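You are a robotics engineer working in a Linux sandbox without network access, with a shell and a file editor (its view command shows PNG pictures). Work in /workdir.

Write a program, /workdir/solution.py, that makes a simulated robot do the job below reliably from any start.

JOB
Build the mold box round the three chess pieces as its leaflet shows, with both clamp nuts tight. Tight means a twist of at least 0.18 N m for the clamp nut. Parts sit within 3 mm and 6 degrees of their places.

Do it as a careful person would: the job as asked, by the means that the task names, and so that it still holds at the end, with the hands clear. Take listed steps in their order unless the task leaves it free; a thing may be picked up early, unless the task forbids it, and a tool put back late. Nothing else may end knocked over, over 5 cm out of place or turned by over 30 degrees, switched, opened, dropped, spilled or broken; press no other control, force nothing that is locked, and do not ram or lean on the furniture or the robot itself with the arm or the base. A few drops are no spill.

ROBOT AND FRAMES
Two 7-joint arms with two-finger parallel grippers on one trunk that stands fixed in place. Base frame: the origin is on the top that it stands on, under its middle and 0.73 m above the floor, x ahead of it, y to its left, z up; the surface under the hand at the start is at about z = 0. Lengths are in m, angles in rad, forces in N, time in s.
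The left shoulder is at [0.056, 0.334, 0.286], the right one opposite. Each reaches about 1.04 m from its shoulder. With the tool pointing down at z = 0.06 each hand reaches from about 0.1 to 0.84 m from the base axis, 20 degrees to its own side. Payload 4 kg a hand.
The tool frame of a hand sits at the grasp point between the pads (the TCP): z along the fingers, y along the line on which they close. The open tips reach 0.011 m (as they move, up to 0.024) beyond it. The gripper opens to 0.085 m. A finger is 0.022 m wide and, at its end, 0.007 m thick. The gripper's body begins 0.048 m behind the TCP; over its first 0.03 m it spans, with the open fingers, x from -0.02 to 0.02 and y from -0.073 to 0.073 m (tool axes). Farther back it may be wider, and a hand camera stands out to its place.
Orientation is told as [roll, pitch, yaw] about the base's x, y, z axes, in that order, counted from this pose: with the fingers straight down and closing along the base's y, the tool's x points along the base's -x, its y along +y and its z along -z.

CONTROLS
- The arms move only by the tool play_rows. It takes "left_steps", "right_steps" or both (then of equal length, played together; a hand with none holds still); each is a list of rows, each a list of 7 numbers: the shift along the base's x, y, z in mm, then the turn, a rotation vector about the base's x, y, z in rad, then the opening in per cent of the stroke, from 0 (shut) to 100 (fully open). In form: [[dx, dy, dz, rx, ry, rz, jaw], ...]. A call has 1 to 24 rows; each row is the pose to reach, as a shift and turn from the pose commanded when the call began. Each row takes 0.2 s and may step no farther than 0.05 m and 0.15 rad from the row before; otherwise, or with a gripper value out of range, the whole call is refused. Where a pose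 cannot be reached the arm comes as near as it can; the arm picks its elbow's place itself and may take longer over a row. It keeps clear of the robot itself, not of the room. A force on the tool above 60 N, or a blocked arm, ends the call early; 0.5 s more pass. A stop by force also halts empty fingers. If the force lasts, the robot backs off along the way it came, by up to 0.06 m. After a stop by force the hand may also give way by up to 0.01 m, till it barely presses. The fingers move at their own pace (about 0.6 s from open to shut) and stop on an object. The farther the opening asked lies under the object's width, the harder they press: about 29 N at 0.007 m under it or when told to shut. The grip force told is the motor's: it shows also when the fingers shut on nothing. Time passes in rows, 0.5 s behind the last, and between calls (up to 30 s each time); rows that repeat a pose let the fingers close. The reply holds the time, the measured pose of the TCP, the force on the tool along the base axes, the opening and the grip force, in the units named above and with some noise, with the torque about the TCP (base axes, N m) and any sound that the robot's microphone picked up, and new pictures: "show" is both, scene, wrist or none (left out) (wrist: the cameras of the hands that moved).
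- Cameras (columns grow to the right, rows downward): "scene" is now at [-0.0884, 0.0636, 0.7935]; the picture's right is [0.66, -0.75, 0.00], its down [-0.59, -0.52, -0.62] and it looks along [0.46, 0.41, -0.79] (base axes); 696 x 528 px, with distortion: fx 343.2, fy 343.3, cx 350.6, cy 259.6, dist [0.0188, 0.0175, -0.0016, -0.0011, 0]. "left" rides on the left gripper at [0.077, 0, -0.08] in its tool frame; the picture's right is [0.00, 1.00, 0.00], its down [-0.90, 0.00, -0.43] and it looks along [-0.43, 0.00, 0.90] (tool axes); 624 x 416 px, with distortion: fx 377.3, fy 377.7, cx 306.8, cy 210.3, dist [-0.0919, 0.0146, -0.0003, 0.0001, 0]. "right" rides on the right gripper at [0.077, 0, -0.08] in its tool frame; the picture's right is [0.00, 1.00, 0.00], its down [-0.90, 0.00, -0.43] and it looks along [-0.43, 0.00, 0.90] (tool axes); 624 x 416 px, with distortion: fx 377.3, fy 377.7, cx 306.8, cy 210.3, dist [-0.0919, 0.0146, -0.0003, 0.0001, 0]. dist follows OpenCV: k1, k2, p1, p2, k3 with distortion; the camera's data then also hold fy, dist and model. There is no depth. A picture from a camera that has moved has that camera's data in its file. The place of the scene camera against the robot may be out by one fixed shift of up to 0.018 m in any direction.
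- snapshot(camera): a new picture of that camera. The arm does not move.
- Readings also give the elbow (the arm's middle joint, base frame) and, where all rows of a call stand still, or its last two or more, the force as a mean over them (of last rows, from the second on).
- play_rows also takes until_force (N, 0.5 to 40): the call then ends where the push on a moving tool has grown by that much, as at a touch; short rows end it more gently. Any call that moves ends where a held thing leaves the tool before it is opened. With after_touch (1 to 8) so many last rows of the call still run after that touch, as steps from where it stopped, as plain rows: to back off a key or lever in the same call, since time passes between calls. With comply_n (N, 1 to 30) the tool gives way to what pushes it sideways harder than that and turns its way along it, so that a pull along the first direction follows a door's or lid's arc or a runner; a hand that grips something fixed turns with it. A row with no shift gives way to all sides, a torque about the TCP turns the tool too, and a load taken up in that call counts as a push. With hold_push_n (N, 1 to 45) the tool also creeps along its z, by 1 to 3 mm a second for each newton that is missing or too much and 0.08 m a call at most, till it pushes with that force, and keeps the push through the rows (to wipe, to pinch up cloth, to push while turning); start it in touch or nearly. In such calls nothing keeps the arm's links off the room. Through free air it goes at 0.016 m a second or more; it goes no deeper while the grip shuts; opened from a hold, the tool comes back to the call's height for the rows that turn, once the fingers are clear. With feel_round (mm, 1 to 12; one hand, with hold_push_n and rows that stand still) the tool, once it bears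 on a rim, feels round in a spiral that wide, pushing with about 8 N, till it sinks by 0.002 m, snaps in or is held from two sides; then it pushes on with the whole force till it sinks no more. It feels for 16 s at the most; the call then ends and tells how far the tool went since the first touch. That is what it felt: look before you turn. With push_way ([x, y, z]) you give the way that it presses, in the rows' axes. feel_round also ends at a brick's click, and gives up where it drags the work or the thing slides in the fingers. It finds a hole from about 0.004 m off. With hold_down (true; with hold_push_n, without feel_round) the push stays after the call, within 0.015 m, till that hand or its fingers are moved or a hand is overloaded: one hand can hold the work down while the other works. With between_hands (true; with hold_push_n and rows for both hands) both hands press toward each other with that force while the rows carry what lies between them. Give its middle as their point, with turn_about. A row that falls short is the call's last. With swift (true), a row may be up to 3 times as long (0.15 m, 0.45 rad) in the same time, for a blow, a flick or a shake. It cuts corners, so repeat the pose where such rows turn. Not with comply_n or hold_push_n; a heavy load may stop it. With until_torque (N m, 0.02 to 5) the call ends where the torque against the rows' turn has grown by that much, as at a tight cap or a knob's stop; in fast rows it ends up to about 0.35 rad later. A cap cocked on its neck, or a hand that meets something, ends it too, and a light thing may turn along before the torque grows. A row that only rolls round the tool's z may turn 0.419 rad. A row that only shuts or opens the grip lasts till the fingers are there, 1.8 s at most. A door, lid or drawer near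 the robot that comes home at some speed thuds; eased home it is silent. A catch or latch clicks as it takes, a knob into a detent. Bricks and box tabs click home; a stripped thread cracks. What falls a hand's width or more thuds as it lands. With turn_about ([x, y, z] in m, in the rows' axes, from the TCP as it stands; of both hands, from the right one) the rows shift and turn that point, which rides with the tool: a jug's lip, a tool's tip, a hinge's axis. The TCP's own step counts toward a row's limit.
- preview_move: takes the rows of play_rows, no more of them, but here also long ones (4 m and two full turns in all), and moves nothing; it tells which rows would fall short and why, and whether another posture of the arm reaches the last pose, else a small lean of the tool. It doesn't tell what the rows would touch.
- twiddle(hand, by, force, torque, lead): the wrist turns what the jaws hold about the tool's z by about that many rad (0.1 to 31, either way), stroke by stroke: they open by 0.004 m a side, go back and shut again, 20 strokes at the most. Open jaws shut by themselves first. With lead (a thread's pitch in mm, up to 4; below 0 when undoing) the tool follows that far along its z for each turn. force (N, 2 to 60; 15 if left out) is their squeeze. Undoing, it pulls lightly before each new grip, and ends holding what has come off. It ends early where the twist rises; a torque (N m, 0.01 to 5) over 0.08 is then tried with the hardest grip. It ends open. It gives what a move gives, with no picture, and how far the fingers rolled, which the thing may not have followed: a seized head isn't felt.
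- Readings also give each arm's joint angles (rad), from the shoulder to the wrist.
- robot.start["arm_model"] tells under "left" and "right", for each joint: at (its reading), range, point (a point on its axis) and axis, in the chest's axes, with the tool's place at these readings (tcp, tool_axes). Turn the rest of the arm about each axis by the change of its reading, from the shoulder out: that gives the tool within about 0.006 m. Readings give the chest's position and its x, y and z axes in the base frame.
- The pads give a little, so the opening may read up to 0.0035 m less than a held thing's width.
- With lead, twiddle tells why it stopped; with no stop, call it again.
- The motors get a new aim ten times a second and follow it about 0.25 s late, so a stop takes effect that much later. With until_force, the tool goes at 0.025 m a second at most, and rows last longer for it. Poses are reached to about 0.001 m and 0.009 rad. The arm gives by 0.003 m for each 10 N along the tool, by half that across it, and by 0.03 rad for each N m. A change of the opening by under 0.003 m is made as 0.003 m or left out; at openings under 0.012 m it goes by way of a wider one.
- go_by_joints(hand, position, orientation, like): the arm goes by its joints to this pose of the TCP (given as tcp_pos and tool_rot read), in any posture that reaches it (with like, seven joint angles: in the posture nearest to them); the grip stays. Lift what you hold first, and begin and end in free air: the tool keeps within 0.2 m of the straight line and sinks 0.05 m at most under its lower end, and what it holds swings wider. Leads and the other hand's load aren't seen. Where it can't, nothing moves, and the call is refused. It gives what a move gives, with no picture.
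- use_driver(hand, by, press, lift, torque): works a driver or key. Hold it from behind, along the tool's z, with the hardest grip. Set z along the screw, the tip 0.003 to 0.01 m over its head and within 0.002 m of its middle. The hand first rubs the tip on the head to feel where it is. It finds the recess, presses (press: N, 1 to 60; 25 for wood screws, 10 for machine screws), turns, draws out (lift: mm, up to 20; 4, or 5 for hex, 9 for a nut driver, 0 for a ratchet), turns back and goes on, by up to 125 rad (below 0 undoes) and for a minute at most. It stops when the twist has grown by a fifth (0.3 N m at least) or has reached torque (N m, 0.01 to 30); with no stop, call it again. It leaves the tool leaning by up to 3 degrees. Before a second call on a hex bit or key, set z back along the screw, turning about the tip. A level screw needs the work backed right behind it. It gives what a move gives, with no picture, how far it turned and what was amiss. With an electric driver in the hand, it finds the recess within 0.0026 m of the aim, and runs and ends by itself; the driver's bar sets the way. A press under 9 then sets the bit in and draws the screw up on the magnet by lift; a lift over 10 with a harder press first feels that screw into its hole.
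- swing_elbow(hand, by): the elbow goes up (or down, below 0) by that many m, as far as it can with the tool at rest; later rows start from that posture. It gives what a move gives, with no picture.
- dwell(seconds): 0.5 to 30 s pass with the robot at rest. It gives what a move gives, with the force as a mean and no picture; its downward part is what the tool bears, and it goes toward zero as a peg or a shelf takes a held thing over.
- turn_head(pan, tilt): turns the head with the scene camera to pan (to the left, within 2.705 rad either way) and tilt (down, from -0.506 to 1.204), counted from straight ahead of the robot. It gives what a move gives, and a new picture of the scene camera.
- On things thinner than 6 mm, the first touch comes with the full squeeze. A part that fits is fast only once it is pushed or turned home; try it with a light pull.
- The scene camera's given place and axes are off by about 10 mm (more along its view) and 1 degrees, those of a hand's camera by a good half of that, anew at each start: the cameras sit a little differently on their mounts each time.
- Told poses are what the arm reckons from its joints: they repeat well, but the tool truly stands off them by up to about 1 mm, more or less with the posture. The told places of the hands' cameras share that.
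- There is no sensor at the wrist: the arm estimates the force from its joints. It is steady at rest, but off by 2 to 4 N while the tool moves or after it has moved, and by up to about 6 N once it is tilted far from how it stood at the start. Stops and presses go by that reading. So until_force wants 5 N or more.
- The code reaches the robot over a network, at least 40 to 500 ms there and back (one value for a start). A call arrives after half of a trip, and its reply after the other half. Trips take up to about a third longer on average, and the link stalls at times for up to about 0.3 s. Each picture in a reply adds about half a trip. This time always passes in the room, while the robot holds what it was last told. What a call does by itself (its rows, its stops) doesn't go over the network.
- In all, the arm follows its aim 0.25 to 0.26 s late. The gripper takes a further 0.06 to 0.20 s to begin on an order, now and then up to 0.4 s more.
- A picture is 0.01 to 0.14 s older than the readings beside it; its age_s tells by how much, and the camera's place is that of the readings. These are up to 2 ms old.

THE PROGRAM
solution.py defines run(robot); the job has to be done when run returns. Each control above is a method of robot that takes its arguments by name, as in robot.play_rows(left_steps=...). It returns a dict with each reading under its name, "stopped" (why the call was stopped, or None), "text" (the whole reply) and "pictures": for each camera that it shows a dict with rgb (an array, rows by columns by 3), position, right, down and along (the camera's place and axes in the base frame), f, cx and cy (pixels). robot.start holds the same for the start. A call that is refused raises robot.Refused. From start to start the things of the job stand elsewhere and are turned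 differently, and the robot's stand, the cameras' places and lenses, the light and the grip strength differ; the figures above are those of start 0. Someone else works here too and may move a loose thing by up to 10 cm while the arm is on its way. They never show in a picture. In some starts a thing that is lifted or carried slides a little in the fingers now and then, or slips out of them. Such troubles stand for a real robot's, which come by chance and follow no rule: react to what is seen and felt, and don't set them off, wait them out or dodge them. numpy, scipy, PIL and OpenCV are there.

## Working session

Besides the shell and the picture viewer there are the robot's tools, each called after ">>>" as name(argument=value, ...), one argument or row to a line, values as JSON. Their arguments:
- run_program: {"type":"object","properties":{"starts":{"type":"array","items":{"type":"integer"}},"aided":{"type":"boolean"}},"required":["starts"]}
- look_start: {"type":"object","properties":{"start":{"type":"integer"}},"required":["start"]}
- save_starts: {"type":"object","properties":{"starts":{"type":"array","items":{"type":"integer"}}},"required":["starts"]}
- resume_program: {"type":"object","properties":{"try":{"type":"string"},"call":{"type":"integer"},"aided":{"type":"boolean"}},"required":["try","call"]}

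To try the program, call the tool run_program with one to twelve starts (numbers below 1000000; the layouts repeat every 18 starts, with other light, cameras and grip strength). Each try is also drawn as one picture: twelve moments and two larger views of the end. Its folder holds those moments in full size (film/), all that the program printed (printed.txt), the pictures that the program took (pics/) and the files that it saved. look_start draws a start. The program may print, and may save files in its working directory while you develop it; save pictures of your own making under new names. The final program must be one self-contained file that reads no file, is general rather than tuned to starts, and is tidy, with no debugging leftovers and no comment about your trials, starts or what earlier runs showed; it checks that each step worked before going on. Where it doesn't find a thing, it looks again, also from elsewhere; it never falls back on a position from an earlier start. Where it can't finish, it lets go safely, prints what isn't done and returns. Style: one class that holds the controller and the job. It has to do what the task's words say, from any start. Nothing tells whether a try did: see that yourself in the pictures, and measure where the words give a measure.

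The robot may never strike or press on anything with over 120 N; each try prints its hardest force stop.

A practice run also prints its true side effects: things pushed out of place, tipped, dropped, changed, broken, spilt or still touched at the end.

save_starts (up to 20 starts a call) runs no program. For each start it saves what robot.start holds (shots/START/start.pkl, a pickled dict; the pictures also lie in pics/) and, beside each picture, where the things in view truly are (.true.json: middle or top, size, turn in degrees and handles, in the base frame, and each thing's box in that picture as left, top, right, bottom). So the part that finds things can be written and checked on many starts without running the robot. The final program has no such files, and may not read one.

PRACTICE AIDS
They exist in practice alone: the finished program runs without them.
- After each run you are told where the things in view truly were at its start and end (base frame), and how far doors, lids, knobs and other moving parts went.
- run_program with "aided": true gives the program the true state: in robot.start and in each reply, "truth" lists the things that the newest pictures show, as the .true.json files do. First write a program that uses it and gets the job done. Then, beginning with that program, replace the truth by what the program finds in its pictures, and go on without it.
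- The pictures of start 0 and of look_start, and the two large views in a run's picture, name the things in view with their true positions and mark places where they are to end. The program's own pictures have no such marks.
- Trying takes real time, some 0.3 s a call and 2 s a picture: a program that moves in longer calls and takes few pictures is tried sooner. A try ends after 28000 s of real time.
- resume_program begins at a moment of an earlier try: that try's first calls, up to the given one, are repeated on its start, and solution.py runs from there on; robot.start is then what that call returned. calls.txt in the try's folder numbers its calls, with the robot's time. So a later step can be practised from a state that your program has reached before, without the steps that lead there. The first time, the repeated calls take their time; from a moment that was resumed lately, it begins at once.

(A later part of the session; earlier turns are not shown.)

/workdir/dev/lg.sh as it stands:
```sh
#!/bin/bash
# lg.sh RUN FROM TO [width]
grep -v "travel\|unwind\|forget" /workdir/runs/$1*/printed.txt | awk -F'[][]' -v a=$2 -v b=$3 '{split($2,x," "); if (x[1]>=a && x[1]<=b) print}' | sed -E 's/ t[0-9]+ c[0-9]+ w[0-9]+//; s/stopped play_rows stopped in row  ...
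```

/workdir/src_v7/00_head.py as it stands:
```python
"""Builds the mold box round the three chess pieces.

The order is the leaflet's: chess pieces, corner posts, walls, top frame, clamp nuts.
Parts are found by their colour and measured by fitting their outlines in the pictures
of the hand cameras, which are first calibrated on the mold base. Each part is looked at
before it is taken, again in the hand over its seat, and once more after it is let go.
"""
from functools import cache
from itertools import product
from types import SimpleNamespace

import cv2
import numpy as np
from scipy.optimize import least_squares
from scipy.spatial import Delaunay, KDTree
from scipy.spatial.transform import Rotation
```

View /workdir/runs/038_start143/film.png

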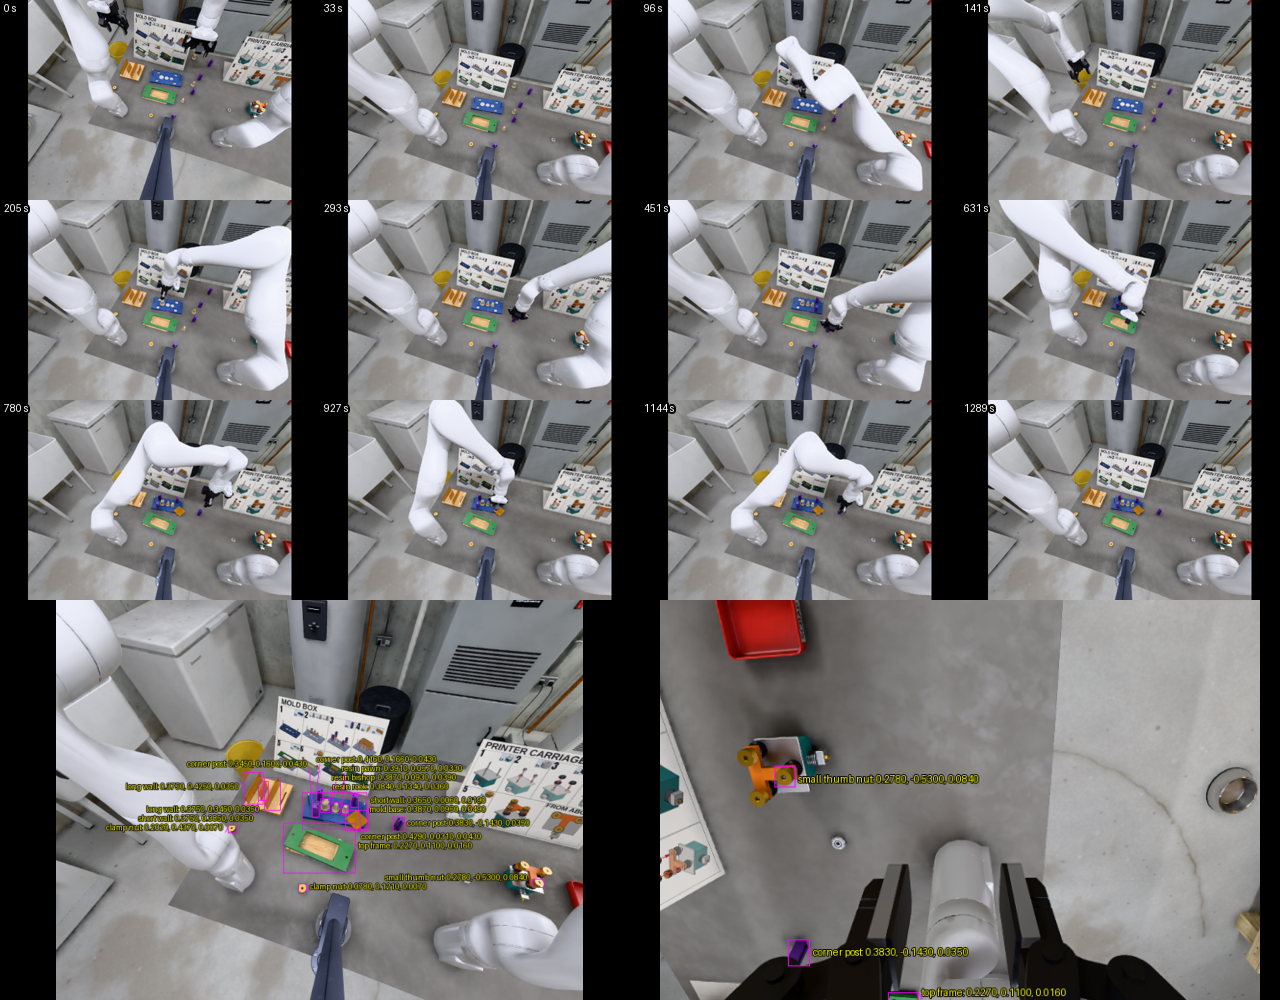

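```bash
cd /workdir/runs/038_start143; ls | head -50; ls d23* d24* d26*; ls pics | sed -n 60,100p; python - <<'E'
import cv2,numpy as np
a=[cv2.imread(f) for f in ('d235_grip.jpg','d237_grip.jpg')]
cv2.imwrite('/workdir/dev/v1.png',np.hstack(a))
E
```

```text
calls.txt
d057_measure.jpg
d065_grip.jpg
d075_measure.jpg
d083_grip.jpg
d092_measure.jpg
d100_grip.jpg
d110_measure.jpg
d118_grip.jpg
d120_grip.jpg
d127_measure.jpg
d150_measure.jpg
d170_measure.jpg
d178_grip.jpg
d180_grip.jpg
d187_measure.jpg
d195_grip.jpg
d197_grip.jpg
d208_measure.jpg
d216_grip.jpg
d218_grip.jpg
d227_measure.jpg
d235_grip.jpg
d237_grip.jpg
d248_sits_post.jpg
d252_sits_post.jpg
d254_sits_post.jpg
d272_measure.jpg
d291_measure.jpg
d312_measure.jpg
d334_measure.jpg
d342_grip.jpg
d344_grip.jpg
d350_grip.jpg
d352_grip.jpg
d358_grip.jpg
d360_grip.jpg
d376_measure.jpg
d384_grip.jpg
d386_grip.jpg
d392_grip.jpg
d394_grip.jpg
d400_grip.jpg
d402_grip.jpg
d417_measure.jpg
d426_grip.jpg
d428_grip.jpg
d434_grip.jpg
d436_grip.jpg
d442_grip.jpg
d235_grip.jpg
d237_grip.jpg
d248_sits_post.jpg
109_right.png
114_right.json
114_right.png
116_right.json
116_right.png
120_right.json
120_right.png
126_right.json
126_right.png
128_right.json
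128_right.png
135_right.json
135_right.png
137_right.json
137_right.png
140_right.json
140_right.png
146_right.json
146_right.png
148_right.json
148_right.png
154_right.json
154_right.png
156_right.json
156_right.png
159_right.json
159_right.png
167_right.json
167_right.png
169_right.json
169_right.png
171_right.json
171_right.png
173_right.json
173_right.png
178_right.json
178_right.png
181_right.json
181_right.png
185_right.json
185_right.pngls: cannot access 'd26*': No such file or directory
```

```bash
cd /workdir; grep -n "    def " src/50_class.py | awk -F'def ' '{print $1 $2}' | cut -d'(' -f1 | tr '\n' ' ' | tr -s ' '; echo; sed -n '/def feel_grip/,/def roll/p' src/50_class.py
```

```text
25: __init__ 48: call 56: tool 59: joints 62: width 65: row 69: play 78: follow_path 81: move 84: descend 88: at_height 91: set_jaws 95: hand_boxes 98: flight 102: headroom 109: rise 115: arm_cloud 121: cloud 127: forearm_clear 136: passable 151: porch 157: find_route 168: bearing 173: resting_pose 177: swing 189: unwind 201: travel 224: park 229: strain 236: effort 242: look 252: look_round 257: bodies 262: vantages 279: look_at 294: looks_at 302: fit_holder 310: find_base 322: calibrate 348: get_bearings 368: survey 394: near_kit 397: lookouts 403: locate 417: known 420: holds 423: loose 426: riders 432: spare 435: missing 438: forget 441: review 457: notice 469: seek 507: leads 517: examine 539: settle 568: track 582: watch_base 592: sits 602: looks_right 607: inspect 625: hover_over 630: handling 638: mistrust 644: toll 653: plan 664: arrival 699: plan_for 715: plan_step 731: plan_to_free 733: gap 743: stops 753: table_places 761: free_spots 776: measure 793: approach 814: check_load 820: reach_round 827: grip 843: pick 866: feel_grip 887: give_up_grip 897: insert 901: goal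 905: seated 934: lower 940: release 946: deliver 961: press_home 971: let_go 992: roll 996: twiddle 1009: take_nut 1025: screw_down 1032: crank 1043: tighten 1055: clamp 1066: fill 1084: advance 1111: run 
    def feel_grip(self, hand, view):
        """Brings the load's pose in the fingers up to date; it is taken to have slid only where that is plain."""
        part, tool = self.load, self.tool(hand)
        face, others, pads = face_of(part), self.bodies(part), tool @ pose_of((0, 0, 0.018))
        result = fit([view], face, tool @ part.taken, np.array([1.5, 0.8, 0.4, 2, 3, 2]) / 1000, others, axes=tool)
        if "wall" not in part.kind and result.miss > 0.6:
            guesses = (pads @ nudge([0, 0, slide, 0, swing, 0]) @ inverse(pads) @ tool @ part.taken
                       for slide, swing in product((0.002, 0.007, 0.012), (0, -0.14, 0.14)))
            slid = min((fit([view], face, guess, np.array([2, 0.8, 3, 4, 80, 4]) / 1000, others, (10, 5, 2.5), pads)
                        for guess in guesses), key=lambda fitted: fitted.miss)
            if slid.count >= 60 and slid.support > 0.5 and slid.miss < result.miss - 0.11:
                result = slid
                part.grip = part.taken = inverse(tool) @ slid.pose
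        # A wall's rim is see-through and easy to miss, so its colour has to be out of place as well.
        if result.count >= 60 and result.support < 0.35 and (
                "wall" not in part.kind or agreement(view, face, result.pose, others)[0] < 0.45):
            self.give_up_grip(hand)
        if result.support > 0.5 and result.firmness > 0.4:
            part.grip = inverse(tool) @ result.pose
        return result

    def give_up_grip(self, hand):
        """Ends a step whose load can't be made out in the fingers; it is to be laid on a free spot of the table."""
        part, kind, cloud = self.load, KINDS[self.load.kind], self.cloud(hand)
        part.grip, part.astray = inverse(self.tool(hand)) @ shifted(part.pose, -SAG * UP), True
        part.home = min(self.table_places(part.kind, part.pose[:3, :3], [], 12), default=part.home, key=lambda place: (
            self.handling(hand, kind, place.pose, inverse(part.grip), part.width, kind.room, cloud)[0]
            - 30 * box_gap(place.pose, kind.box, cloud, 0.08)))
        part.home.pose = shifted(part.home.pose, -SAG * UP)
        raise RuntimeError(f"the {part.kind} has shifted in the fingers")

    def insert(self, hand, place, way):
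        """Lets the load down into a seat or a slot, from right above it."""
        part, holder, high, unslid = self.load, place.holder, self.tool(hand)[2, 3], self.load.grip

        def goal(height, aside=0.0):
            across = pose_at(place)[:3, 1] * aside
            return shifted(holder.pose @ way, UP * height + across) @ inverse(part.grip)

        def seated():
            self.check_load(hand)
            short, run = self.tool(hand)[2, 3] - goal(place.stop)[2, 3], place.depth - place.stop
            return short < min(run / 2, max(0.005, run / 4))

        for aside in (0, 0, 0) if holder is self.base else (0, 0.0015, -0.0015, 0.003, -0.003):
            for height, from_afar in ((place.depth + 0.012, True), (place.depth + 0.004, False)):
                view = self.look(hand)
                if not self.track(holder, view) and holder is self.base and from_afar:
                    self.watch_base([])
                    self.travel(hand, shifted(goal(0), UP * (high - goal(0)[2, 3])))
                    view = self.look(hand)
                    self.track(holder, view)
                # Close above its seat, the foot of a chess piece is too dark to be made out.
                if from_afar or part.kind not in CHESS_PIECES:
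                    self.feel_grip(hand, view)
                self.descend(hand, goal(height, aside), 0.01)
                self.check_load(hand)
            slide = max(0, (self.tool(hand) @ (unslid - part.grip))[2, 3])
            self.descend(hand, goal(place.stop - 0.0015 - slide, aside), 0.003)
            if not seated() and part.width < 0.04:
                self.play(hand, [self.tool(hand)] * 2, hold_push_n=TOUCH, feel_round=3, push_way=[0, 0, -1])
                self.descend(hand, self.at_height(hand, goal(place.stop - 0.0015)[2, 3]), 0.003)
            if seated():
                return
            self.move(hand, self.at_height(hand, high), 0.012)
            self.check_load(hand)
        raise RuntimeError(f"the {part.kind} did not go into its place")

    def lower(self, hand, goal):
        """Lets the load down to a pose of the tool, or till it bears on something."""
        if self.descend(hand, shifted(goal, UP * 0.02), 0.01):
            self.descend(hand, shifted(goal, UP * -0.0015), 0.003)
        self.check_load(hand)

    def release(self, hand, pose):
        part, self.load = self.load, None
        part.pose, part.sure, part.seen_from, part.doubts = pose, False, np.inf, 0
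        self.things.append(part)
        self.set_jaws(hand, part.width + KINDS[part.kind].room * 0.7)

    def deliver(self, hand, place, way):
        """Carries the load to a place and lets go of it there. One that was astray is to be looked over."""
        part, pose = self.load, place.holder.pose @ way
        self.travel(hand, self.hover_over(KINDS[part.kind], pose, inverse(part.grip), part.width))
        if place.depth:
            self.insert(hand, place, way)
        else:
            self.lower(hand, pose @ inverse(part.grip))
        if place.threaded:
            self.roll(hand, 0.5 * np.sign(self.joints(hand)[6] or 1), hold_push_n=6)
        self.release(hand, pose_at(place))
        if place.holder is self.base:
            place.part = part
        part.astray = place.astray or (part.astray and place.holder is not self.base)

    def press_home(self, hand, seat):
        """Follows a wall that was let go in its grooves with the tips of the shut fingers, down to its full depth."""
        self.rise(hand)
        self.set_jaws(hand, 0)
        goal = shifted(self.tool(hand), UP * (WALL_TOP / 1000 - 0.001 - lowest(self.tool(hand), gripper_boxes(0))))
        self.descend(hand, goal, 0.01)
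        if self.tool(hand)[2, 3] > goal[2, 3] + 0.003:
            seat.part.astray, seat.part = True, None
            raise RuntimeError(f"the {seat.kind} did not go all the way down")

    def let_go(self):
        """Frees the working hand. A part that is still in it goes back, or at least down where the hand is."""
        hand = self.active
        try:
            if self.load:
                self.deliver(hand, self.load.home, self.load.home.pose)
        except RuntimeError as trouble:
            print(trouble)
        if self.load:
            part = self.load
            self.lower(hand, shifted(self.tool(hand), -UP * (self.headroom(hand, self.tool(hand)) + self.flight())))
            self.release(hand, self.tool(hand) @ part.grip)
            part.astray = True
        if hand:
            # Empty fingers stay shut, so as not to wedge against what has just left them.
            if self.jaws[hand] == 0 and self.width(hand) > 0.002:
                self.set_jaws(hand, self.width(hand) + 0.014)
            self.rise(hand)

    # ---- The clamp nuts ----

    def roll(self, hand, angle, **options):
```

View /workdir/dev/v1.png

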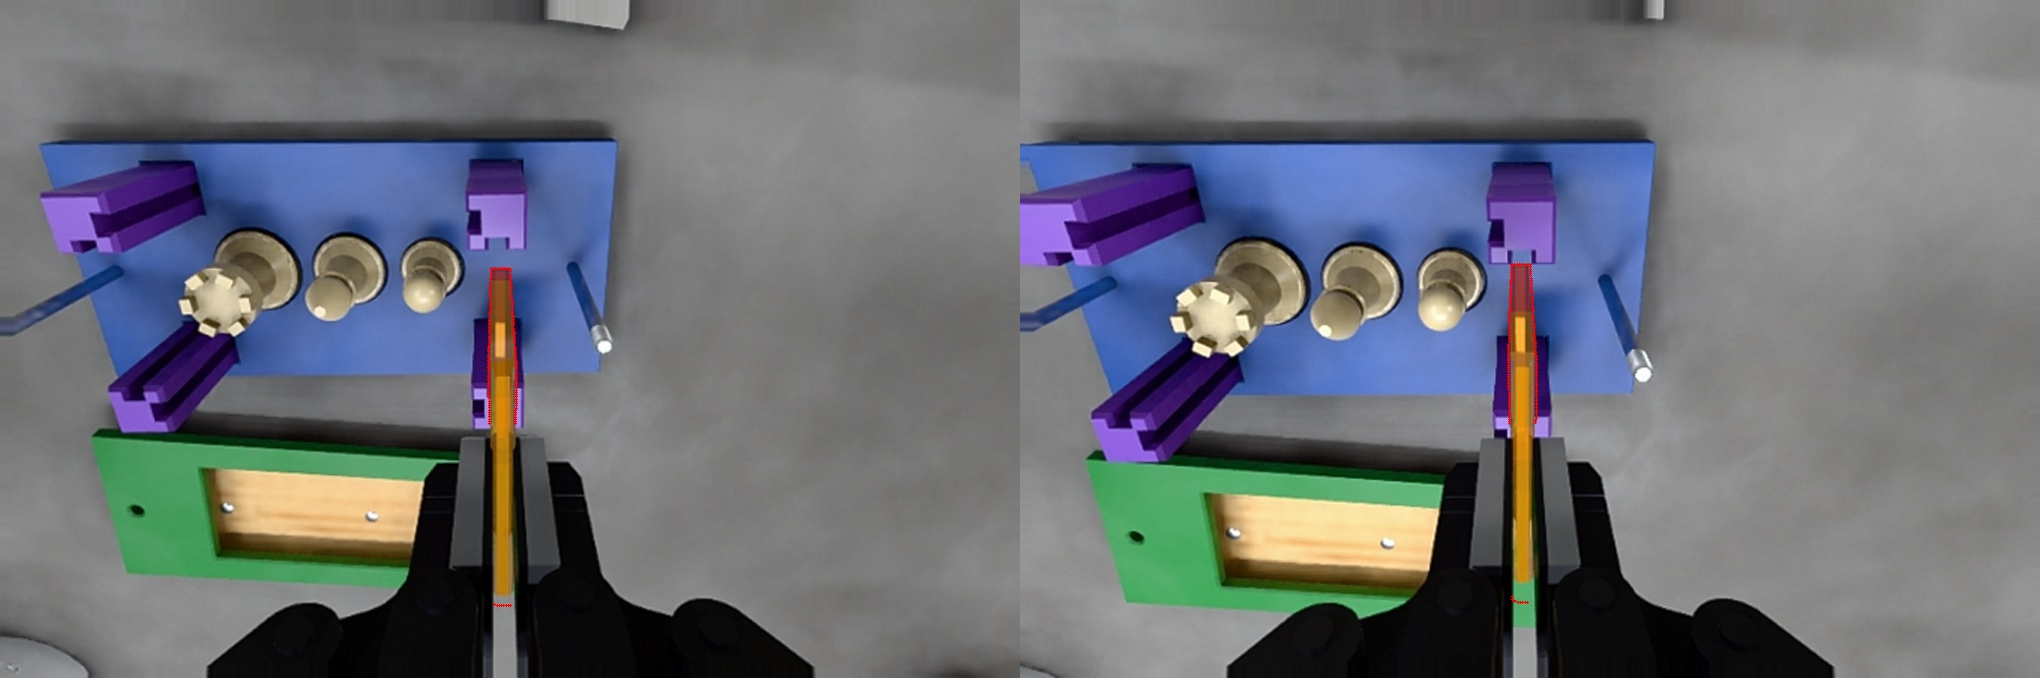

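```bash
cd /workdir; dev/lg.sh 038_start151 215 340 190 | grep -v "plan_step\|travel\|track base" | head -130
```

```text
[222] SETTLE short wall [351. 252.9 6.9] [ -6.5 5.2 179.8] astray 
[222] examined ['short wall'] [0.373 0.246 0.02 ]
[222] sought short wall
[222] plan short wall [0.351 0.253] 5.86 left lean 8/10 w5 -> rack [0.374 0.246 0.004] tilt 0
[224] shows short wall True [0. 0. 0.] 
[224] measure short wall True [351. 252.9 6.9] [ -6.5 5.2 179.8] 
[224] approached short wall [0.351 0.253] 5.85 left lean 8/10 w5 -> rack [0.374 0.246 0.004] tilt 0
[227] shows short wall True [0. 0. 0.] 
[230] picked short wall width 0.0048 grip [ 7.6 -6.3 59.7] [178.6 -9.9 179.8]
[232] track rack False [373.8 266.2 0. ] [ 0. 0. -179.7] 
[232] TROUBLE RuntimeError('the short wall has shifted in the fingers')
[238] TOUCH row 8 [0.2866, -0.1738, 0.0677] [2.1, -0.8, -0.4] 0.0048
[239] delivered short wall table [ 288.1 -178.8 -19.9] [-0.4 -0.2 0.4]
[242] inspected
[249] SETTLE short wall [ 288.6 -173.2 62.1] [176.9 0.1 0. ] astray 
[249] examined ['short wall'] [ 0.288 -0.179 0.011]
[249] plan short wall [ 0.289 -0.173] 5.10 left lean 3/0 w5 -> rack [0.374 0.246 0.004] tilt 0
[251] shows short wall True [0. 0. 0.] 
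[251] measure short wall True [ 288.6 -173.2 62.1] [176.9 0.1 0. ] 
[251] approached short wall [ 0.289 -0.173] 5.02 left lean 3/0 w5 -> rack [0.374 0.246 0.004] tilt 0
[254] shows short wall True [0. 0. 0.] 
[257] picked short wall width 0.0048 grip [-0.5 -0.1 -1.4] [ 0. -0.1 -0.2]
[260] track rack False [373.8 266.2 0. ] [ 0. 0. -179.7] 
[260] grip [ 0.5 0.5 -1.1] [ 0.1 -0.1 -0.2] 0.99 129 0.13 w 0.0048 
[262] track rack False [373.8 266.2 0. ] [ 0. 0. -179.7] 
[262] grip [ 0.5 0.5 -1.1] [ 0.1 -0.1 -0.2] 0.69 127 0.7 w 0.0048 
[264] TOUCH row 4 [0.374, 0.2457, 0.0777] [0.7, -1.1, -0.9] 0.0048
[265] feel 0.0, 0.0], [0.0, 1.0, 0.0], [0.0, 0.0, 1.0]] | head pan, tilt: [0.026, 1.002] | stopped in row 2 (left hand): it sank and bears again, or is held from two sides; the commanded pos
[265] stopped play_rows stopped in row 2 (left hand): it sank and bears again, or is held from two sides; the commanded pose is now the measured one [0.3779, 0.2449, 0.0657] [0.6, -0.3, 1.7]
[266] inserted short wall rack [0.2, 0.2, 5.5]
[267] delivered short wall rack [373.9 246.2 4. ] [ 0. 0. -179.7]
[277] SETTLE short wall [370.8 246.2 9.6] [ -2.2 -9.1 179.6] 
[277] examined ['short wall'] [0.374 0.246 0.035]
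[277] plan short wall [0.373 0.326] 3.48 left lean 30/30 w5 -> base [0.389 0.082 0.016] tilt 0
[279] track rack False [373.8 266.2 0. ] [ 0. 0. -179.7] 
[279] measure short wall False [373.5 326.2 4. ] [ 0. 0. -179.7] 
[279] approached NONE
[279] plan short wall [0.373 0.326] 3.54 right lean 20/20 w5 -> base [0.389 0.082 0.016] tilt 0
[285] track rack False [373.8 266.2 0. ] [ 0. 0. -179.7] 
[285] measure short wall False [373.5 326.2 4. ] [ 0. 0. -179.7] 
[285] approached NONE
[301] SETTLE short wall [385. 324.6 65.1] [-169. -0.3 0.3] astray 
[301] examined ['short wall'] [0.376 0.326 0.02 ]
[301] sought short wall
[301] plan short wall [0.385 0.325] 8.06 left lean 11/0 w5 -> base [ 0.366 -0.052 0.016] tilt 0
[304] shows short wall True [0. 0. 0.] 
[304] measure short wall True [385. 324.6 65.1] [-169. -0.3 0.3] 
[304] approached short wall [0.385 0.325] 7.95 left lean 11/0 w5 -> base [ 0.366 -0.052 0.016] tilt 0
[307] shows short wall True [0. 0. 0.] 
[310] picked short wall width 0.0048 grip [ 0.1 2.3 11.3] [ 1. 0. 179.6]
[312] grip [ 0.1 2.3 11.3] [ 1. 0. 179.6] 0.56 175 0.89 w 0.0048 
[314] grip [ 0.1 2.3 11.3] [ 1. 0. 179.6] 0.54 183 1.04 w 0.0048 
[316] TOUCH row 6 [0.3663, -0.0539, 0.1499] [1.3, -0.1, -1.3] 0.0048
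[317] feel tool went since the first touch: [-0.0016, -0.0007, 0.0001] | chest position: [-0.0, 0.0001, 0.2857] | chest axes: [[1.0, 0.0, 0.0001], [0.0, 1.0, 0.0], [-0.0001, 0.0, 1.0]] | hea
[318] TOUCH row 4 [0.3652, -0.0553, 0.15] [1.4, 0.3, -1.2] 0.0048
[320] grip [ 0.1 2.3 11.3] [ 1. 0. 179.6] 0.64 140 0.83 w 0.0048 
[322] grip [ 0.1 2.3 11.3] [ 1. 0. 179.6] 0.76 161 0.65 w 0.0048 
[324] TOUCH row 5 [0.3661, -0.0537, 0.1498] [1.0, 0.0, -0.9] 0.0048
[325] feel tool went since the first touch: [0.0007, -0.0019, -0.0001] | chest position: [-0.0, 0.0001, 0.2857] | chest axes: [[1.0, 0.0, 0.0001], [0.0, 1.0, 0.0], [-0.0001, 0.0, 1.0]] | hea
[326] TOUCH row 3 [0.3666, -0.0566, 0.1499] [0.7, 0.8, 1.0] 0.0048
[328] grip [ 0.1 2.3 11.3] [ 1. 0. 179.6] 0.71 149 0.69 w 0.0048 
[330] grip [ 0.1 2.3 11.3] [ 1. 0. 179.6] 0.79 161 0.67 w 0.0048 
[332] TOUCH row 5 [0.3662, -0.054, 0.1501] [1.7, -0.9, -1.1] 0.0048
[333] feel ool went since the first touch: [-0.0007, -0.0007, -0.0001] | chest position: [-0.0, 0.0001, 0.2857] | chest axes: [[1.0, 0.0, 0.0001], [0.0, 1.0, 0.0], [-0.0001, 0.0, 1.0]] | hea
[334] TOUCH row 4 [0.3652, -0.0541, 0.1499] [1.7, 0.1, -0.4] 0.0048
[335] TROUBLE RuntimeError('the short wall did not go into its place')
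[338] TOUCH row 5 [0.3857, 0.32, 0.0892] [1.0, -0.1, -1.6] 0.0048
[339] delivered short wall table [385. 324.6 65.1] [-169. -0.3 0.3]
```

```bash
cd /workdir; dev/lg.sh 038_start151 0 60 190 | grep -v "plan_step\|travel\|track base" | head -50; dev/lg.sh 038_start151 190 222 190 | grep -v "plan_step\|travel\|track base"
```

```text
wall 20:53:18 /workdir/runs/038_start151
[ 12] find_base left [383.2 39.3 1.2] [-0.6 -0.1 79.9] 0.4 447 1.26
[ 15] find_base left [375. 14.9 1.2] [ 0.2 -0.3 -100.1] 1.0 446 0.19
[ 18] find_base left [377.3 12.7 1.5] [ 0.1 0.1 -100.1] 1.0 410 0.15
[ 21] find_base left [376.4 17.5 1.3] [ 0.2 0.1 -100.1] 1.0 450 0.17
[ 24] find_base left [380.6 15. 1.4] [ 0.2 0.2 -100.1] 1.0 493 0.2
[ 30] find_base right [380. 11.1 3.4] [ 0. -0.2 -99.4] 1.0 391 0.14
[ 32] find_base right [371.6 15.3 2.9] [ -0.5 0.3 -99.4] 1.0 475 0.14
[ 35] find_base right [376. 23.4 3.1] [ 0.1 0. -99.4] 1.0 494 0.15
[ 39] find_base right [384.2 17.7 3. ] [ 0.3 0.2 -99.4] 1.0 498 0.15
[ 39] mounts {'left': '[ 0.4 -2.8 1. ] [ 0. -0.1 -0.1]', 'right': '[-0.2 -6.1 2.3] [ 0.2 -0. 0.6]'}
[ 39] leaflet [483.6 -12.4 0.2] [ 0. -0.1 -86.8] False 
[ 39] leaflet [ 476.8 -642.8 0.2] [ -0.2 -0.4 -89.8] False 
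[ 39] base [377.6 16. 0. ] [ 0. 0. -100.] False 
[ 55] leaflet [498.3 -10.1 1.7] [ 0.1 0.1 -87.2] False 
[ 55] leaflet [ 486.2 -630.8 0.2] [ -0.2 -0.5 -89.8] False 
[ 55] base [377.6 16. 0. ] [ 0. 0. -100.] False 
[ 55] frame [229.6 31.1 13. ] [-0.2 0.1 90.3] False 
[ 55] rest [229.6 31.1 0. ] [ 0. 0. 90.3] False 
[ 55] rack [373.8 266.2 0. ] [ 0. 0. -179.7] False 
[ 55] short wall [373.5 326.2 4. ] [ 0. 0. -179.7] False 
[ 55] long wall [373.7 286.2 4. ] [ 0. 0. -179.7] False 
[ 55] short wall [373.9 246.2 4. ] [ 0. 0. -179.7] False 
[ 55] long wall [374.1 206.2 4. ] [ 0. 0. -179.7] False 
[ 55] post [ 305.6 -138.7 0.1] [ 0. 0. -130.1] True 
[ 55] post [ 283. -239.5 0.1] [-0. -0. 36.6] False 
[ 55] post [ 218. -112.6 0.1] [ 0. -0. 90.1] False 
[ 55] pawn [ 355.9 -144. -0.1] [-0. -0. 0.] True 
[ 55] nut [106.1 -14.6 -0.1] [ 0. -0. 0.] False 
[ 55] nut [234. 293.1 -0.3] [-0. -0. 0.] False 
[ 55] rook [ 155.5 -150.1 0. ] [-0. 0. 0.] False 
[ 55] post [ 195.5 -233.5 0. ] [ 0. -0. -6.] False 
[ 55] bishop [ 419. -310.7 -0. ] [-0. -0. -0.] False 
[ 55] plan rook [ 0.156 -0.15 ] 1.01 left lean 0/0 w27 -> base [0.384 0.054 0.011] tilt 0
the short wall has shifted in the fingers
the short wall did not go into its place
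the short wall did not go into its place
the short wall did not go into its place
the short wall did not go into its place
Not done: a short wall is not in place; a short wall is not in place; a long wall is not in place; a long wall is not in place; a frame is not in place; a nut is not in place; a nut is not i
 end
[190] inserted post base [0.7, -0.8, 3.0]
[191] delivered post base [354.2 88.3 8. ] [ 0. 0. -99.7]
[194] inspected
[194] plan short wall [0.374 0.246] 2.11 left lean 0/0 w5 -> base [ 0.367 -0.051 0.016] tilt 0
[196] track rack False [373.8 266.2 0. ] [ 0. 0. -179.7] 
[196] measure short wall False [373.9 246.2 4. ] [ 0. 0. -179.7] 
[196] approached NONE
[196] plan short wall [0.373 0.326] 2.09 left lean 0/0 w5 -> base [ 0.367 -0.051 0.016] tilt 0
[198] track rack False [373.8 266.2 0. ] [ 0. 0. -179.7] 
[198] measure short wall False [373.5 326.2 4. ] [ 0. 0. -179.7] 
[198] approached NONE
[198] plan short wall [0.374 0.246] 2.91 left lean 0/0 w5 -> base [ 0.367 -0.051 0.016] tilt 0
[202] track rack False [373.8 266.2 0. ] [ 0. 0. -179.7] 
[202] measure short wall False [373.9 246.2 4. ] [ 0. 0. -179.7] 
[202] approached NONE
[202] plan short wall [0.374 0.246] 3.46 right lean 0/0 w5 -> base [0.39 0.083 0.016] tilt 0
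[208] track rack False [373.8 266.2 0. ] [ 0. 0. -179.7] 
[208] measure short wall False [373.9 246.2 4. ] [ 0. 0. -179.7] 
[208] approached NONE
[222] SETTLE short wall [351. 252.9 6.9] [ -6.5 5.2 179.8] astray 
[222] examined ['short wall'] [0.373 0.246 0.02 ]
[222] sought short wall
[222] plan short wall [0.351 0.253] 5.86 left lean 8/10 w5 -> rack [0.374 0.246 0.004] tilt 0
```

```bash
cd /workdir; sed -n '/def fit_holder/,/def settle/p' src/50_class.py
```

```text
    def fit_holder(self, holder, view, pose, doubt, reaches=(8, 4, 2.5)):
        """Fits the rack by its walls, or the base with its posts and frame; under a held frame, with all its parts."""
        things = self.riders(holder) or [holder]
        if holder is self.base:
            things = [holder] + [part for part in self.riders(holder)
                                 if self.holds("frame") or part.kind in ("post", "frame")]
        return fit([view], mesh_on(holder.pose, things), pose, doubt, self.bodies(*things), reaches)

    def find_base(self, view):
        """The base's pose as one picture shows it, from afar or with a camera yet to be calibrated."""
        pose = search([view], KINDS["base"], [body_of(leaflet) for leaflet in self.known("leaflet")])[0]
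        if np.cos(yaw_of(pose) - yaw_of(self.base.pose)) < 0:
            pose = pose @ flat_pose(0, 0, 0, np.pi)
        results = []
        for yaw in (0,) if any(seat.part for seat in self.seats) else (0, np.pi):
            guess = pose @ flat_pose(0, 0, 0, yaw)
            rough = self.fit_holder(self.base, view, guess, doubt_of(12, 12, 1, 4), (16, 12, 6))
            results.append(self.fit_holder(self.base, view, rough.pose, doubt_of(5, 5, 2, 2), (6, 3, 2.5)))
        return min(results, key=lambda result: result.miss)

    def calibrate(self):
        """Finds how each hand's camera sits on its mount, from looks at the base from all round."""
        sightings, self.album = [], []
        for hand in HANDS:
            views = []
            for along in (0.05, -0.05, 0.03, -0.03, 0.0, 0.0):
                view = self.look_at(carry(self.base.pose, (along, 0, 0)), 0.27 + 0.01 * len(views), [hand], views)
                if view is None:
                    break
                views.append(view)
                result = self.find_base(view)
                if result.support > 0.7:
                    self.album.append(view)
                    sightings.append((hand, view.told, inverse(view.pose) @ result.pose))
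                    self.base.pose = levelled(result.pose, 0)
                if sum(sighting[0] == hand for sighting in sightings) == 4:
                    break
        if len(sightings) < 3:
            raise RuntimeError("the mold base was not seen well enough")
        self.base.pose, mounts, error = solve_mounts(sightings, self.base.pose)
        if error > 0.004:
            raise RuntimeError("the looks at the mold base don't agree")
        self.mounts = mounts
        for view in self.album:
            view.pose = view.told @ mounts[view.camera]

    def get_bearings(self):
        """Finds the leaflets and the base from the head, then calibrates the hand cameras."""
        for hand in HANDS:
            self.move(hand, self.at_height(hand, HIGH))
            self.park(hand)
        self.things, self.overview = [], self.look_round()
        for _ in range(4):
            pose, score = search(self.overview, KINDS["leaflet"], self.bodies())
            if score < 0.6:
                break
            result = fit(self.overview, KINDS["leaflet"].mesh, pose, doubt_of(25, 0.5, 0.3, 10), self.bodies(),
                         (16, 10, 6, 3))
            self.things.append(thing_of("leaflet", result.pose))
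        self.base.pose, score = search(self.overview, KINDS["base"], self.bodies())
        if score < 0.25:
            raise RuntimeError("the mold base is not in sight")
        self.things.append(self.base)
        self.call("turn_head", pan=float(np.arctan2(*self.base.pose[1::-1, 3])), tilt=1.0)
        self.calibrate()

    def survey(self):
        """Looks over the table round the base till all the kit is found."""
        for name in ("frame", "rack"):
            self.locate(name, self.overview + self.album)
        for view in self.album:
            self.notice(view)
        for target in self.lookouts(self.base.pose[:3, 3])[1:]:
            if not any(self.missing(seat.kind) for seat in self.seats):
                break
            view = self.look_at(target, 0.42)
            if view:
                self.album.append(view)
                for name in ("frame", "rack"):
                    self.locate(name, [view])
                self.notice(view)
        for leaflet in self.known("leaflet"):
            guesses = [leaflet.pose @ flat_pose(*shift) for shift in ((0, 0), *circle(0.015, sides=4))]
            results = [fit(self.album, KINDS["leaflet"].mesh, guess, doubt_of(15, 0.5, 0.3, 3), self.bodies(leaflet),
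                           (16, 8, 4, 2.5)) for guess in guesses]
            best = max(results, key=lambda result: result.support)
            if best.support > 0.35:
                leaflet.pose = best.pose
        standing = [thing for thing in self.things if thing.kind in ("base", "rack", "frame", "post") or (
            thing.kind in PARTS[IVORY] and sum(agreement(view, *body_of(thing))[0] > 0.6 for view in self.album) > 1)]
        self.area = np.vstack([carry(thing.pose, KINDS[thing.kind].mesh.points)[:, :2] for thing in standing])

    def near_kit(self, point):
        return -0.05 < point[0] < 0.8 and np.linalg.norm(point[:2] - self.base.pose[:2, 3]) < self.radius

    def lookouts(self, centre):
        """Points of the table round the base to look at, nearest to a centre first."""
        points = [centre * [1, 1, 0] + [0.2 * i, 0.24 * j, 0] for i, j in product(range(-4, 5), repeat=2)]
        points = [point for point in points if self.near_kit(point)]
        return sorted(points, key=lambda point: np.linalg.norm(point - centre) + (point[0] < 0.02))

    def locate(self, name, views):
        """Finds the rack or the frame, if it is still missing, roughly in some pictures; then measures it."""
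        near = self.base.pose[:3, 3]
        pose, score = (None, 0) if self.known(name) else search(views, KINDS[name], self.bodies(), near)
        views = self.looks_at(pose[:3, 3], 0.33, 2) if score > 0.3 else []
        pose, score = search(views, KINDS[name], self.bodies(), near) if views else (None, 0)
        if score > 0.4:
            self.things += (fit_rack if name == "rack" else fit_frame)(views, pose, self.bodies())
        if not self.known("rest"):
            self.things += [thing_of("rest", levelled(frame.pose, 0)) for frame in self.known("frame")]
        self.album += views

    # ---- Keeping track of things ----

    def known(self, kind):
        return [thing for thing in self.things if thing.kind == kind]

    def holds(self, kind):
        return self.load is not None and self.load.kind == kind

    def loose(self, *kinds):
        return all_but([thing for kind in kinds for thing in self.known(kind)], [seat.part for seat in self.seats])

    def riders(self, holder):
        """The parts that sit in the base or in the rack."""
        if holder is self.base:
            return [seat.part for seat in self.seats if seat.part]
        return [wall for wall in self.loose(*PARTS[ORANGE]) if not wall.astray]

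    def spare(self, kind):
        return len(self.known(kind)) - sum(seat.kind == kind for seat in self.seats)

    def missing(self, kind):
        return self.spare(kind) < 0

    def forget(self, part):
        self.things, self.last_seen[part.kind] = all_but(self.things, [part]), middle_of(part)

    def review(self, view, colour):
        """Brings the small loose parts of a colour up to date with a picture."""
        names = SMALL_PARTS[colour]
        for part in [part for part in self.loose(*names) if not part.astray]:
            distance = np.linalg.norm(middle_of(part) - view.pose[:3, 3])
            score, seen = agreement(view, *body_of(part), self.bodies(part))
            farther = distance > 1.1 * part.seen_from
            if seen < 0.7 or (score > 0.8 and farther) or distance > 0.6:
                continue
            pixel = project(view, carry(part.pose, KINDS[part.kind].cloud.mean(0)))
            found = recognise(view, pixel, [part.kind] if farther else names, part.pose[2, 3], self.bodies(part))
            if found:
                adopt(part, view, *found)
            elif score < 0.5 or (distance < 0.3 and not part.sure):
                self.forget(part)

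    def notice(self, view):
        """Reviews the small loose parts in a picture, and takes note of new ones that stand on the table."""
        for colour, names in SMALL_PARTS.items():
            self.review(view, colour)
            for pixel in blobs(view, colour, self.bodies()):
                found = recognise(view, pixel, names, 0.0, self.bodies())
                if found and self.near_kit(found[1][:3, 3]) and all(
                        box_gap(thing.pose, KINDS[thing.kind].box, carry(found[1], [(0, 0, 0.003)])) > 0.006
                        for thing in self.things if thing.kind not in ("leaflet", "frame", "rest")):
                    self.things.append(thing_of(None, np.eye(4)))
                    adopt(self.things[-1], view, *found)

    def seek(self, name):
        """Looks for a part, near where it was last seen, then farther off and from other sides."""
        colour = next(colour for colour, names in PARTS.items() if name in names)
        centre, views = self.last_seen.get(name, self.base.pose[:3, 3]), []
        alike = SMALL_PARTS.get(colour, ())
        for part in self.loose(*alike):
            near = name in self.last_seen and np.linalg.norm(middle_of(part) - centre) < 0.15
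            if part.astray or (near and not part.sure):
                self.forget(part)
        for part in self.loose(*(other for other in alike if self.spare(other) > 0)):
            for view in self.looks_at(middle_of(part), 0.22, 1, 0.3):
                self.notice(view)
            if not self.missing(name):
                return
        for distance in (0.38, 0.3):
            tried = []
            for target in [centre * [1, 1, 0]] + self.lookouts(centre):
                view = self.look_at(target, distance, unlike=views[-2:])
                if view is None:
                    continue
                views.append(view)
                if colour in SMALL_PARTS:
                    self.review(view, colour)
                else:
                    self.locate("frame" if name == "frame" else "rack", [view])
                for spot in self.leads(view, colour, target, tried)[:2]:
                    names = [other for other in PARTS[colour] if self.missing(other)]
                    if names:
                        tried.append(spot)
                        ends = [on_level(view, project(view, spot), z) for z in (0, 0.08)]
                        self.examine(names, np.linspace(*ends, 64))
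                if not any(self.missing(other) for other in PARTS[colour]):
                    return
            if not self.missing(name):
                return
        self.radius += KIT_RADIUS / 2
        raise RuntimeError(f"no {name} was found")

    def leads(self, view, colour, target, tried):
        """Untried spots where a picture has a patch of a colour; first those that look like a part, and the nearest."""
        found = []
        for pixel in blobs(view, colour, self.bodies()):
            spot = on_level(view, pixel, 0.02)
            if self.near_kit(spot) and all(np.linalg.norm(spot - other) > 0.03 for other in tried):
                plain = recognise(view, pixel, SMALL_PARTS.get(colour, ()), 0.0, self.bodies())
                found.append((np.linalg.norm(spot - target) + (plain is None), spot))
        return [spot for _, spot in sorted(found, key=lambda lead: lead[0])]

    def examine(self, names, spots, part=None):
        """Looks from three sides at what lies near a row of spots, or at a known part, and takes note of it."""
        target = spots[np.abs(spots[:, 2] - 0.02).argmin()]
        distance = 0.2 + 1.2 * max(0, KINDS[names[-1]].half.max() - 0.04)
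        colour = next(colour for colour in PARTS if names[0] in PARTS[colour])
        views, guesses = self.looks_at(target, distance, 1, 0.6), []
        if not part and views and shows_nothing(views[0], spots, colour, self.bodies()):
            return
        views = self.looks_at(target, distance, 2, 0.6, views)
        if part:
            self.forget(part)
            guesses = [part.pose]
        elif colour == ORANGE:
            guesses = [pose_at(slot) for slot in self.stops(names[0], np.eye(3), [])]
        found = len(views) > 1 and make_out(views, names, spots, self.bodies(), guesses)
        if found and found[0] == "short wall":
            found = found[0], min((found[1], quarter_turned(found[1])), key=lambda pose: (
                mismatch(KINDS[part.kind], pose, part.pose) if part else -abs(pose[2, 2])))
        if found and all(np.linalg.norm(middle_of(other) - middle_of(thing_of(*found))) > 0.005
                         for name in names for other in self.known(name)):
            self.settle(*found)

    def settle(self, name, pose):
```

```bash
cd /workdir; sed -n '/^def fit_rack/,/^def /p' src/40_vision.py; grep -n "rack" src/00_head.py src/20_models.py src/40_vision.py | head -40; sed -n '/def measure/,/def feel_grip/p' src/50_class.py
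```

```text
def fit_rack(views, pose, others):
    """The rack and the walls in it, or nothing. Of its four ways round, one has the walls on the orange."""
    walls = [thing_of(kind, flat_pose(0, y / 1000, RACK_FLOOR / 1000)) for kind, y in RACK_SLOTS]
    wood, orange, options = KINDS["rack"].mesh, mesh_on(np.eye(4), walls), []
    for k in range(4):
        rack = pose @ flat_pose(0, 0, 0, k * np.pi / 2)
        for reaches in ((10, 5), (4, 2.5)):
            result = fit(views, wood, rack, doubt_of(8, 0.3, 0.1, 4), others + [(orange, rack)], reaches)
            rack = result.pose
        if result.support > 0.5:
            options.append((sum((silhouette(view, [(orange, rack)]) * view.valid
                                 * (3 * colour_mask(view, ORANGE) - 1)).sum() for view in views), rack))
    excess, rack = max(options, key=lambda option: option[0], default=(0, None))
    if excess <= 0:
        return []
    result = fit(views, orange, rack, doubt_of(3, 0.3, 0.1, 1), others + [(wood, rack)], (6, 4, 2.5))
    rack = levelled(result.pose if result.support > 0.5 else rack, 0)
    return [thing_of("rack", rack)] + [thing_of(wall.kind, rack @ wall.pose) for wall in walls]


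def fit_frame(views, pose, others):
src/20_models.py:137:    "rack": kind_of(block(72, 75.5, 0, RACK_TOP, colour=WOOD), spacing=5,
src/20_models.py:254:def rack_places(rack, name, stance):
src/20_models.py:255:    """The slots of the rack that take a wall in this stance."""
src/20_models.py:257:    return [place_of(name, rack, resting(kind, stance, (0, y / 1000, RACK_FLOOR / 1000)),
src/40_vision.py:453:def fit_rack(views, pose, others):
src/40_vision.py:454:    """The rack and the walls in it, or nothing. Of its four ways round, one has the walls on the orange."""
src/40_vision.py:456:    wood, orange, options = KINDS["rack"].mesh, mesh_on(np.eye(4), walls), []
src/40_vision.py:458:        rack = pose @ flat_pose(0, 0, 0, k * np.pi / 2)
src/40_vision.py:460:            result = fit(views, wood, rack, doubt_of(8, 0.3, 0.1, 4), others + [(orange, rack)], reaches)
src/40_vision.py:461:            rack = result.pose
src/40_vision.py:463:            options.append((sum((silhouette(view, [(orange, rack)]) * view.valid
src/40_vision.py:464:                                 * (3 * colour_mask(view, ORANGE) - 1)).sum() for view in views), rack))
src/40_vision.py:465:    excess, rack = max(options, key=lambda option: option[0], default=(0, None))
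src/40_vision.py:468:    result = fit(views, orange, rack, doubt_of(3, 0.3, 0.1, 1), others + [(wood, rack)], (6, 4, 2.5))
src/40_vision.py:469:    rack = levelled(result.pose if result.support > 0.5 else rack, 0)
src/40_vision.py:470:    return [thing_of("rack", rack)] + [thing_of(wall.kind, rack @ wall.pose) for wall in walls]
    def measure(self, part, view):
        """Brings a part's pose up to date from close by; tells whether it is sure."""
        if part.astray:
            part.sure = shows_part(view, part, self.bodies(part))
        elif part.kind == "frame":
            result = fit([view], *body_of(part), doubt_of(4, 2, 3, 3), self.bodies(part), axes=part.pose)
            part.sure = result.support > 0.6
            if part.sure:
                part.pose = grounded(KINDS["frame"], result.pose)
        elif "wall" in part.kind:
            part.sure = self.track(self.known("rack")[0], view)
        self.notice(view)
        part.doubts += not part.sure
        if part.doubts >= 3:
            self.forget(part)
        return part.sure and any(thing is part for thing in self.things)

    def approach(self, seats):
        """Hovers over a part for one of the seats; returns the plan once a close look bears it out, else None."""
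        plan = self.plan_step(seats)
        name, kind = plan.part.kind, KINDS[plan.part.kind]
        places = [seat for seat in seats if seat.kind == name] if plan.place.holder is self.base else [plan.place]
        for _ in range(4):
            part, hand = plan.part, plan.hand
            self.jaws[hand] = plan.opening
            self.failed.append((hand, part.pose @ plan.grasp))
            self.travel(hand, self.hover_over(kind, part.pose, plan.grasp, plan.width))
            if not self.measure(part, self.look(hand)) or part.kind != name:
                return None
            self.failed.pop()
            plan = self.plan([part], places, cramped=plan.cramped)
            if plan is None:
                return None
            step = step_between(self.tool(hand), self.hover_over(kind, part.pose, plan.grasp, plan.width))
            if plan.hand == hand and np.linalg.norm(step[:3]) < 0.02 and np.linalg.norm(step[3:]) < 0.3:
                return plan
        return None

    def check_load(self, hand):
        if self.load and self.width(hand) < self.load.width - 0.0042:
            name, self.load = self.load.kind, None
            self.last_seen[name] = self.tool(hand)[:3, 3] * [1, 1, 0]
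            raise RuntimeError(f"the {name} slipped out of the fingers")

    def reach_round(self, hand, part, grasp):
        """Lets the open fingers down round a part."""
        goal = part.pose @ grasp
        self.descend(hand, goal)
        if np.linalg.norm(self.tool(hand)[:3, 3] - goal[:3, 3]) > 0.0035:
            raise RuntimeError(f"the fingers did not get round the {part.kind}")

    def grip(self, plan):
        """Comes down between the pads' planes, looks once more and shuts the fingers on a part."""
        hand, part, kind = plan.hand, plan.part, KINDS[plan.part.kind]
        goal = part.pose @ plan.grasp
        way = UP - goal[2, 1] * goal[:3, 1]
        clear = height_of(kind, part.pose)[1] + 0.012 - lowest(goal, gripper_boxes(plan.width))
        self.jaws[hand] = plan.opening
        self.move(hand, self.hover_over(kind, part.pose, plan.grasp, plan.width))
        self.descend(hand, shifted(goal, way * clear / way[2]), 0.01)
        if not shows_part(self.look(hand), part, self.bodies(part)):
            raise RuntimeError(f"the {part.kind} is not where it was")
        self.reach_round(hand, part, plan.grasp)
        self.set_jaws(hand, 0)
        if not -0.0042 < self.width(hand) - plan.width < 0.002:
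            raise RuntimeError(f"the fingers did not close on the {part.kind}")

    def pick(self, plan):
        """Takes a part up. One that can't be taken is forgotten, so that it is looked for anew."""
        hand, part = plan.hand, plan.part
        self.failed.append((hand, part.pose @ plan.grasp))
        try:
            self.grip(plan)
        finally:
            self.forget(part)
        self.failed.pop()
        if part.kind == "short wall" and (self.width(hand) > NEAR_SQUARE) != (plan.width > NEAR_SQUARE):
            part.pose = quarter_turned(part.pose)
            self.things.append(part)
            raise RuntimeError("the short wall lies the other way round")
        part.pose = part.pose @ plan.twist
        holder, depth = self.table, 0.0
        if "wall" in part.kind and not part.astray:
            holder, depth = self.known("rack")[0], (RACK_TOP - RACK_FLOOR) / 1000
        part.home = place_of(part.kind, holder, inverse(holder.pose) @ part.pose, depth, astray=part.astray)
        part.grip = part.taken = inverse(self.tool(hand)) @ part.pose
        self.load, part.width = part, plan.width
        self.rise(hand)
        self.check_load(hand)

    def feel_grip(self, hand, view):
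```

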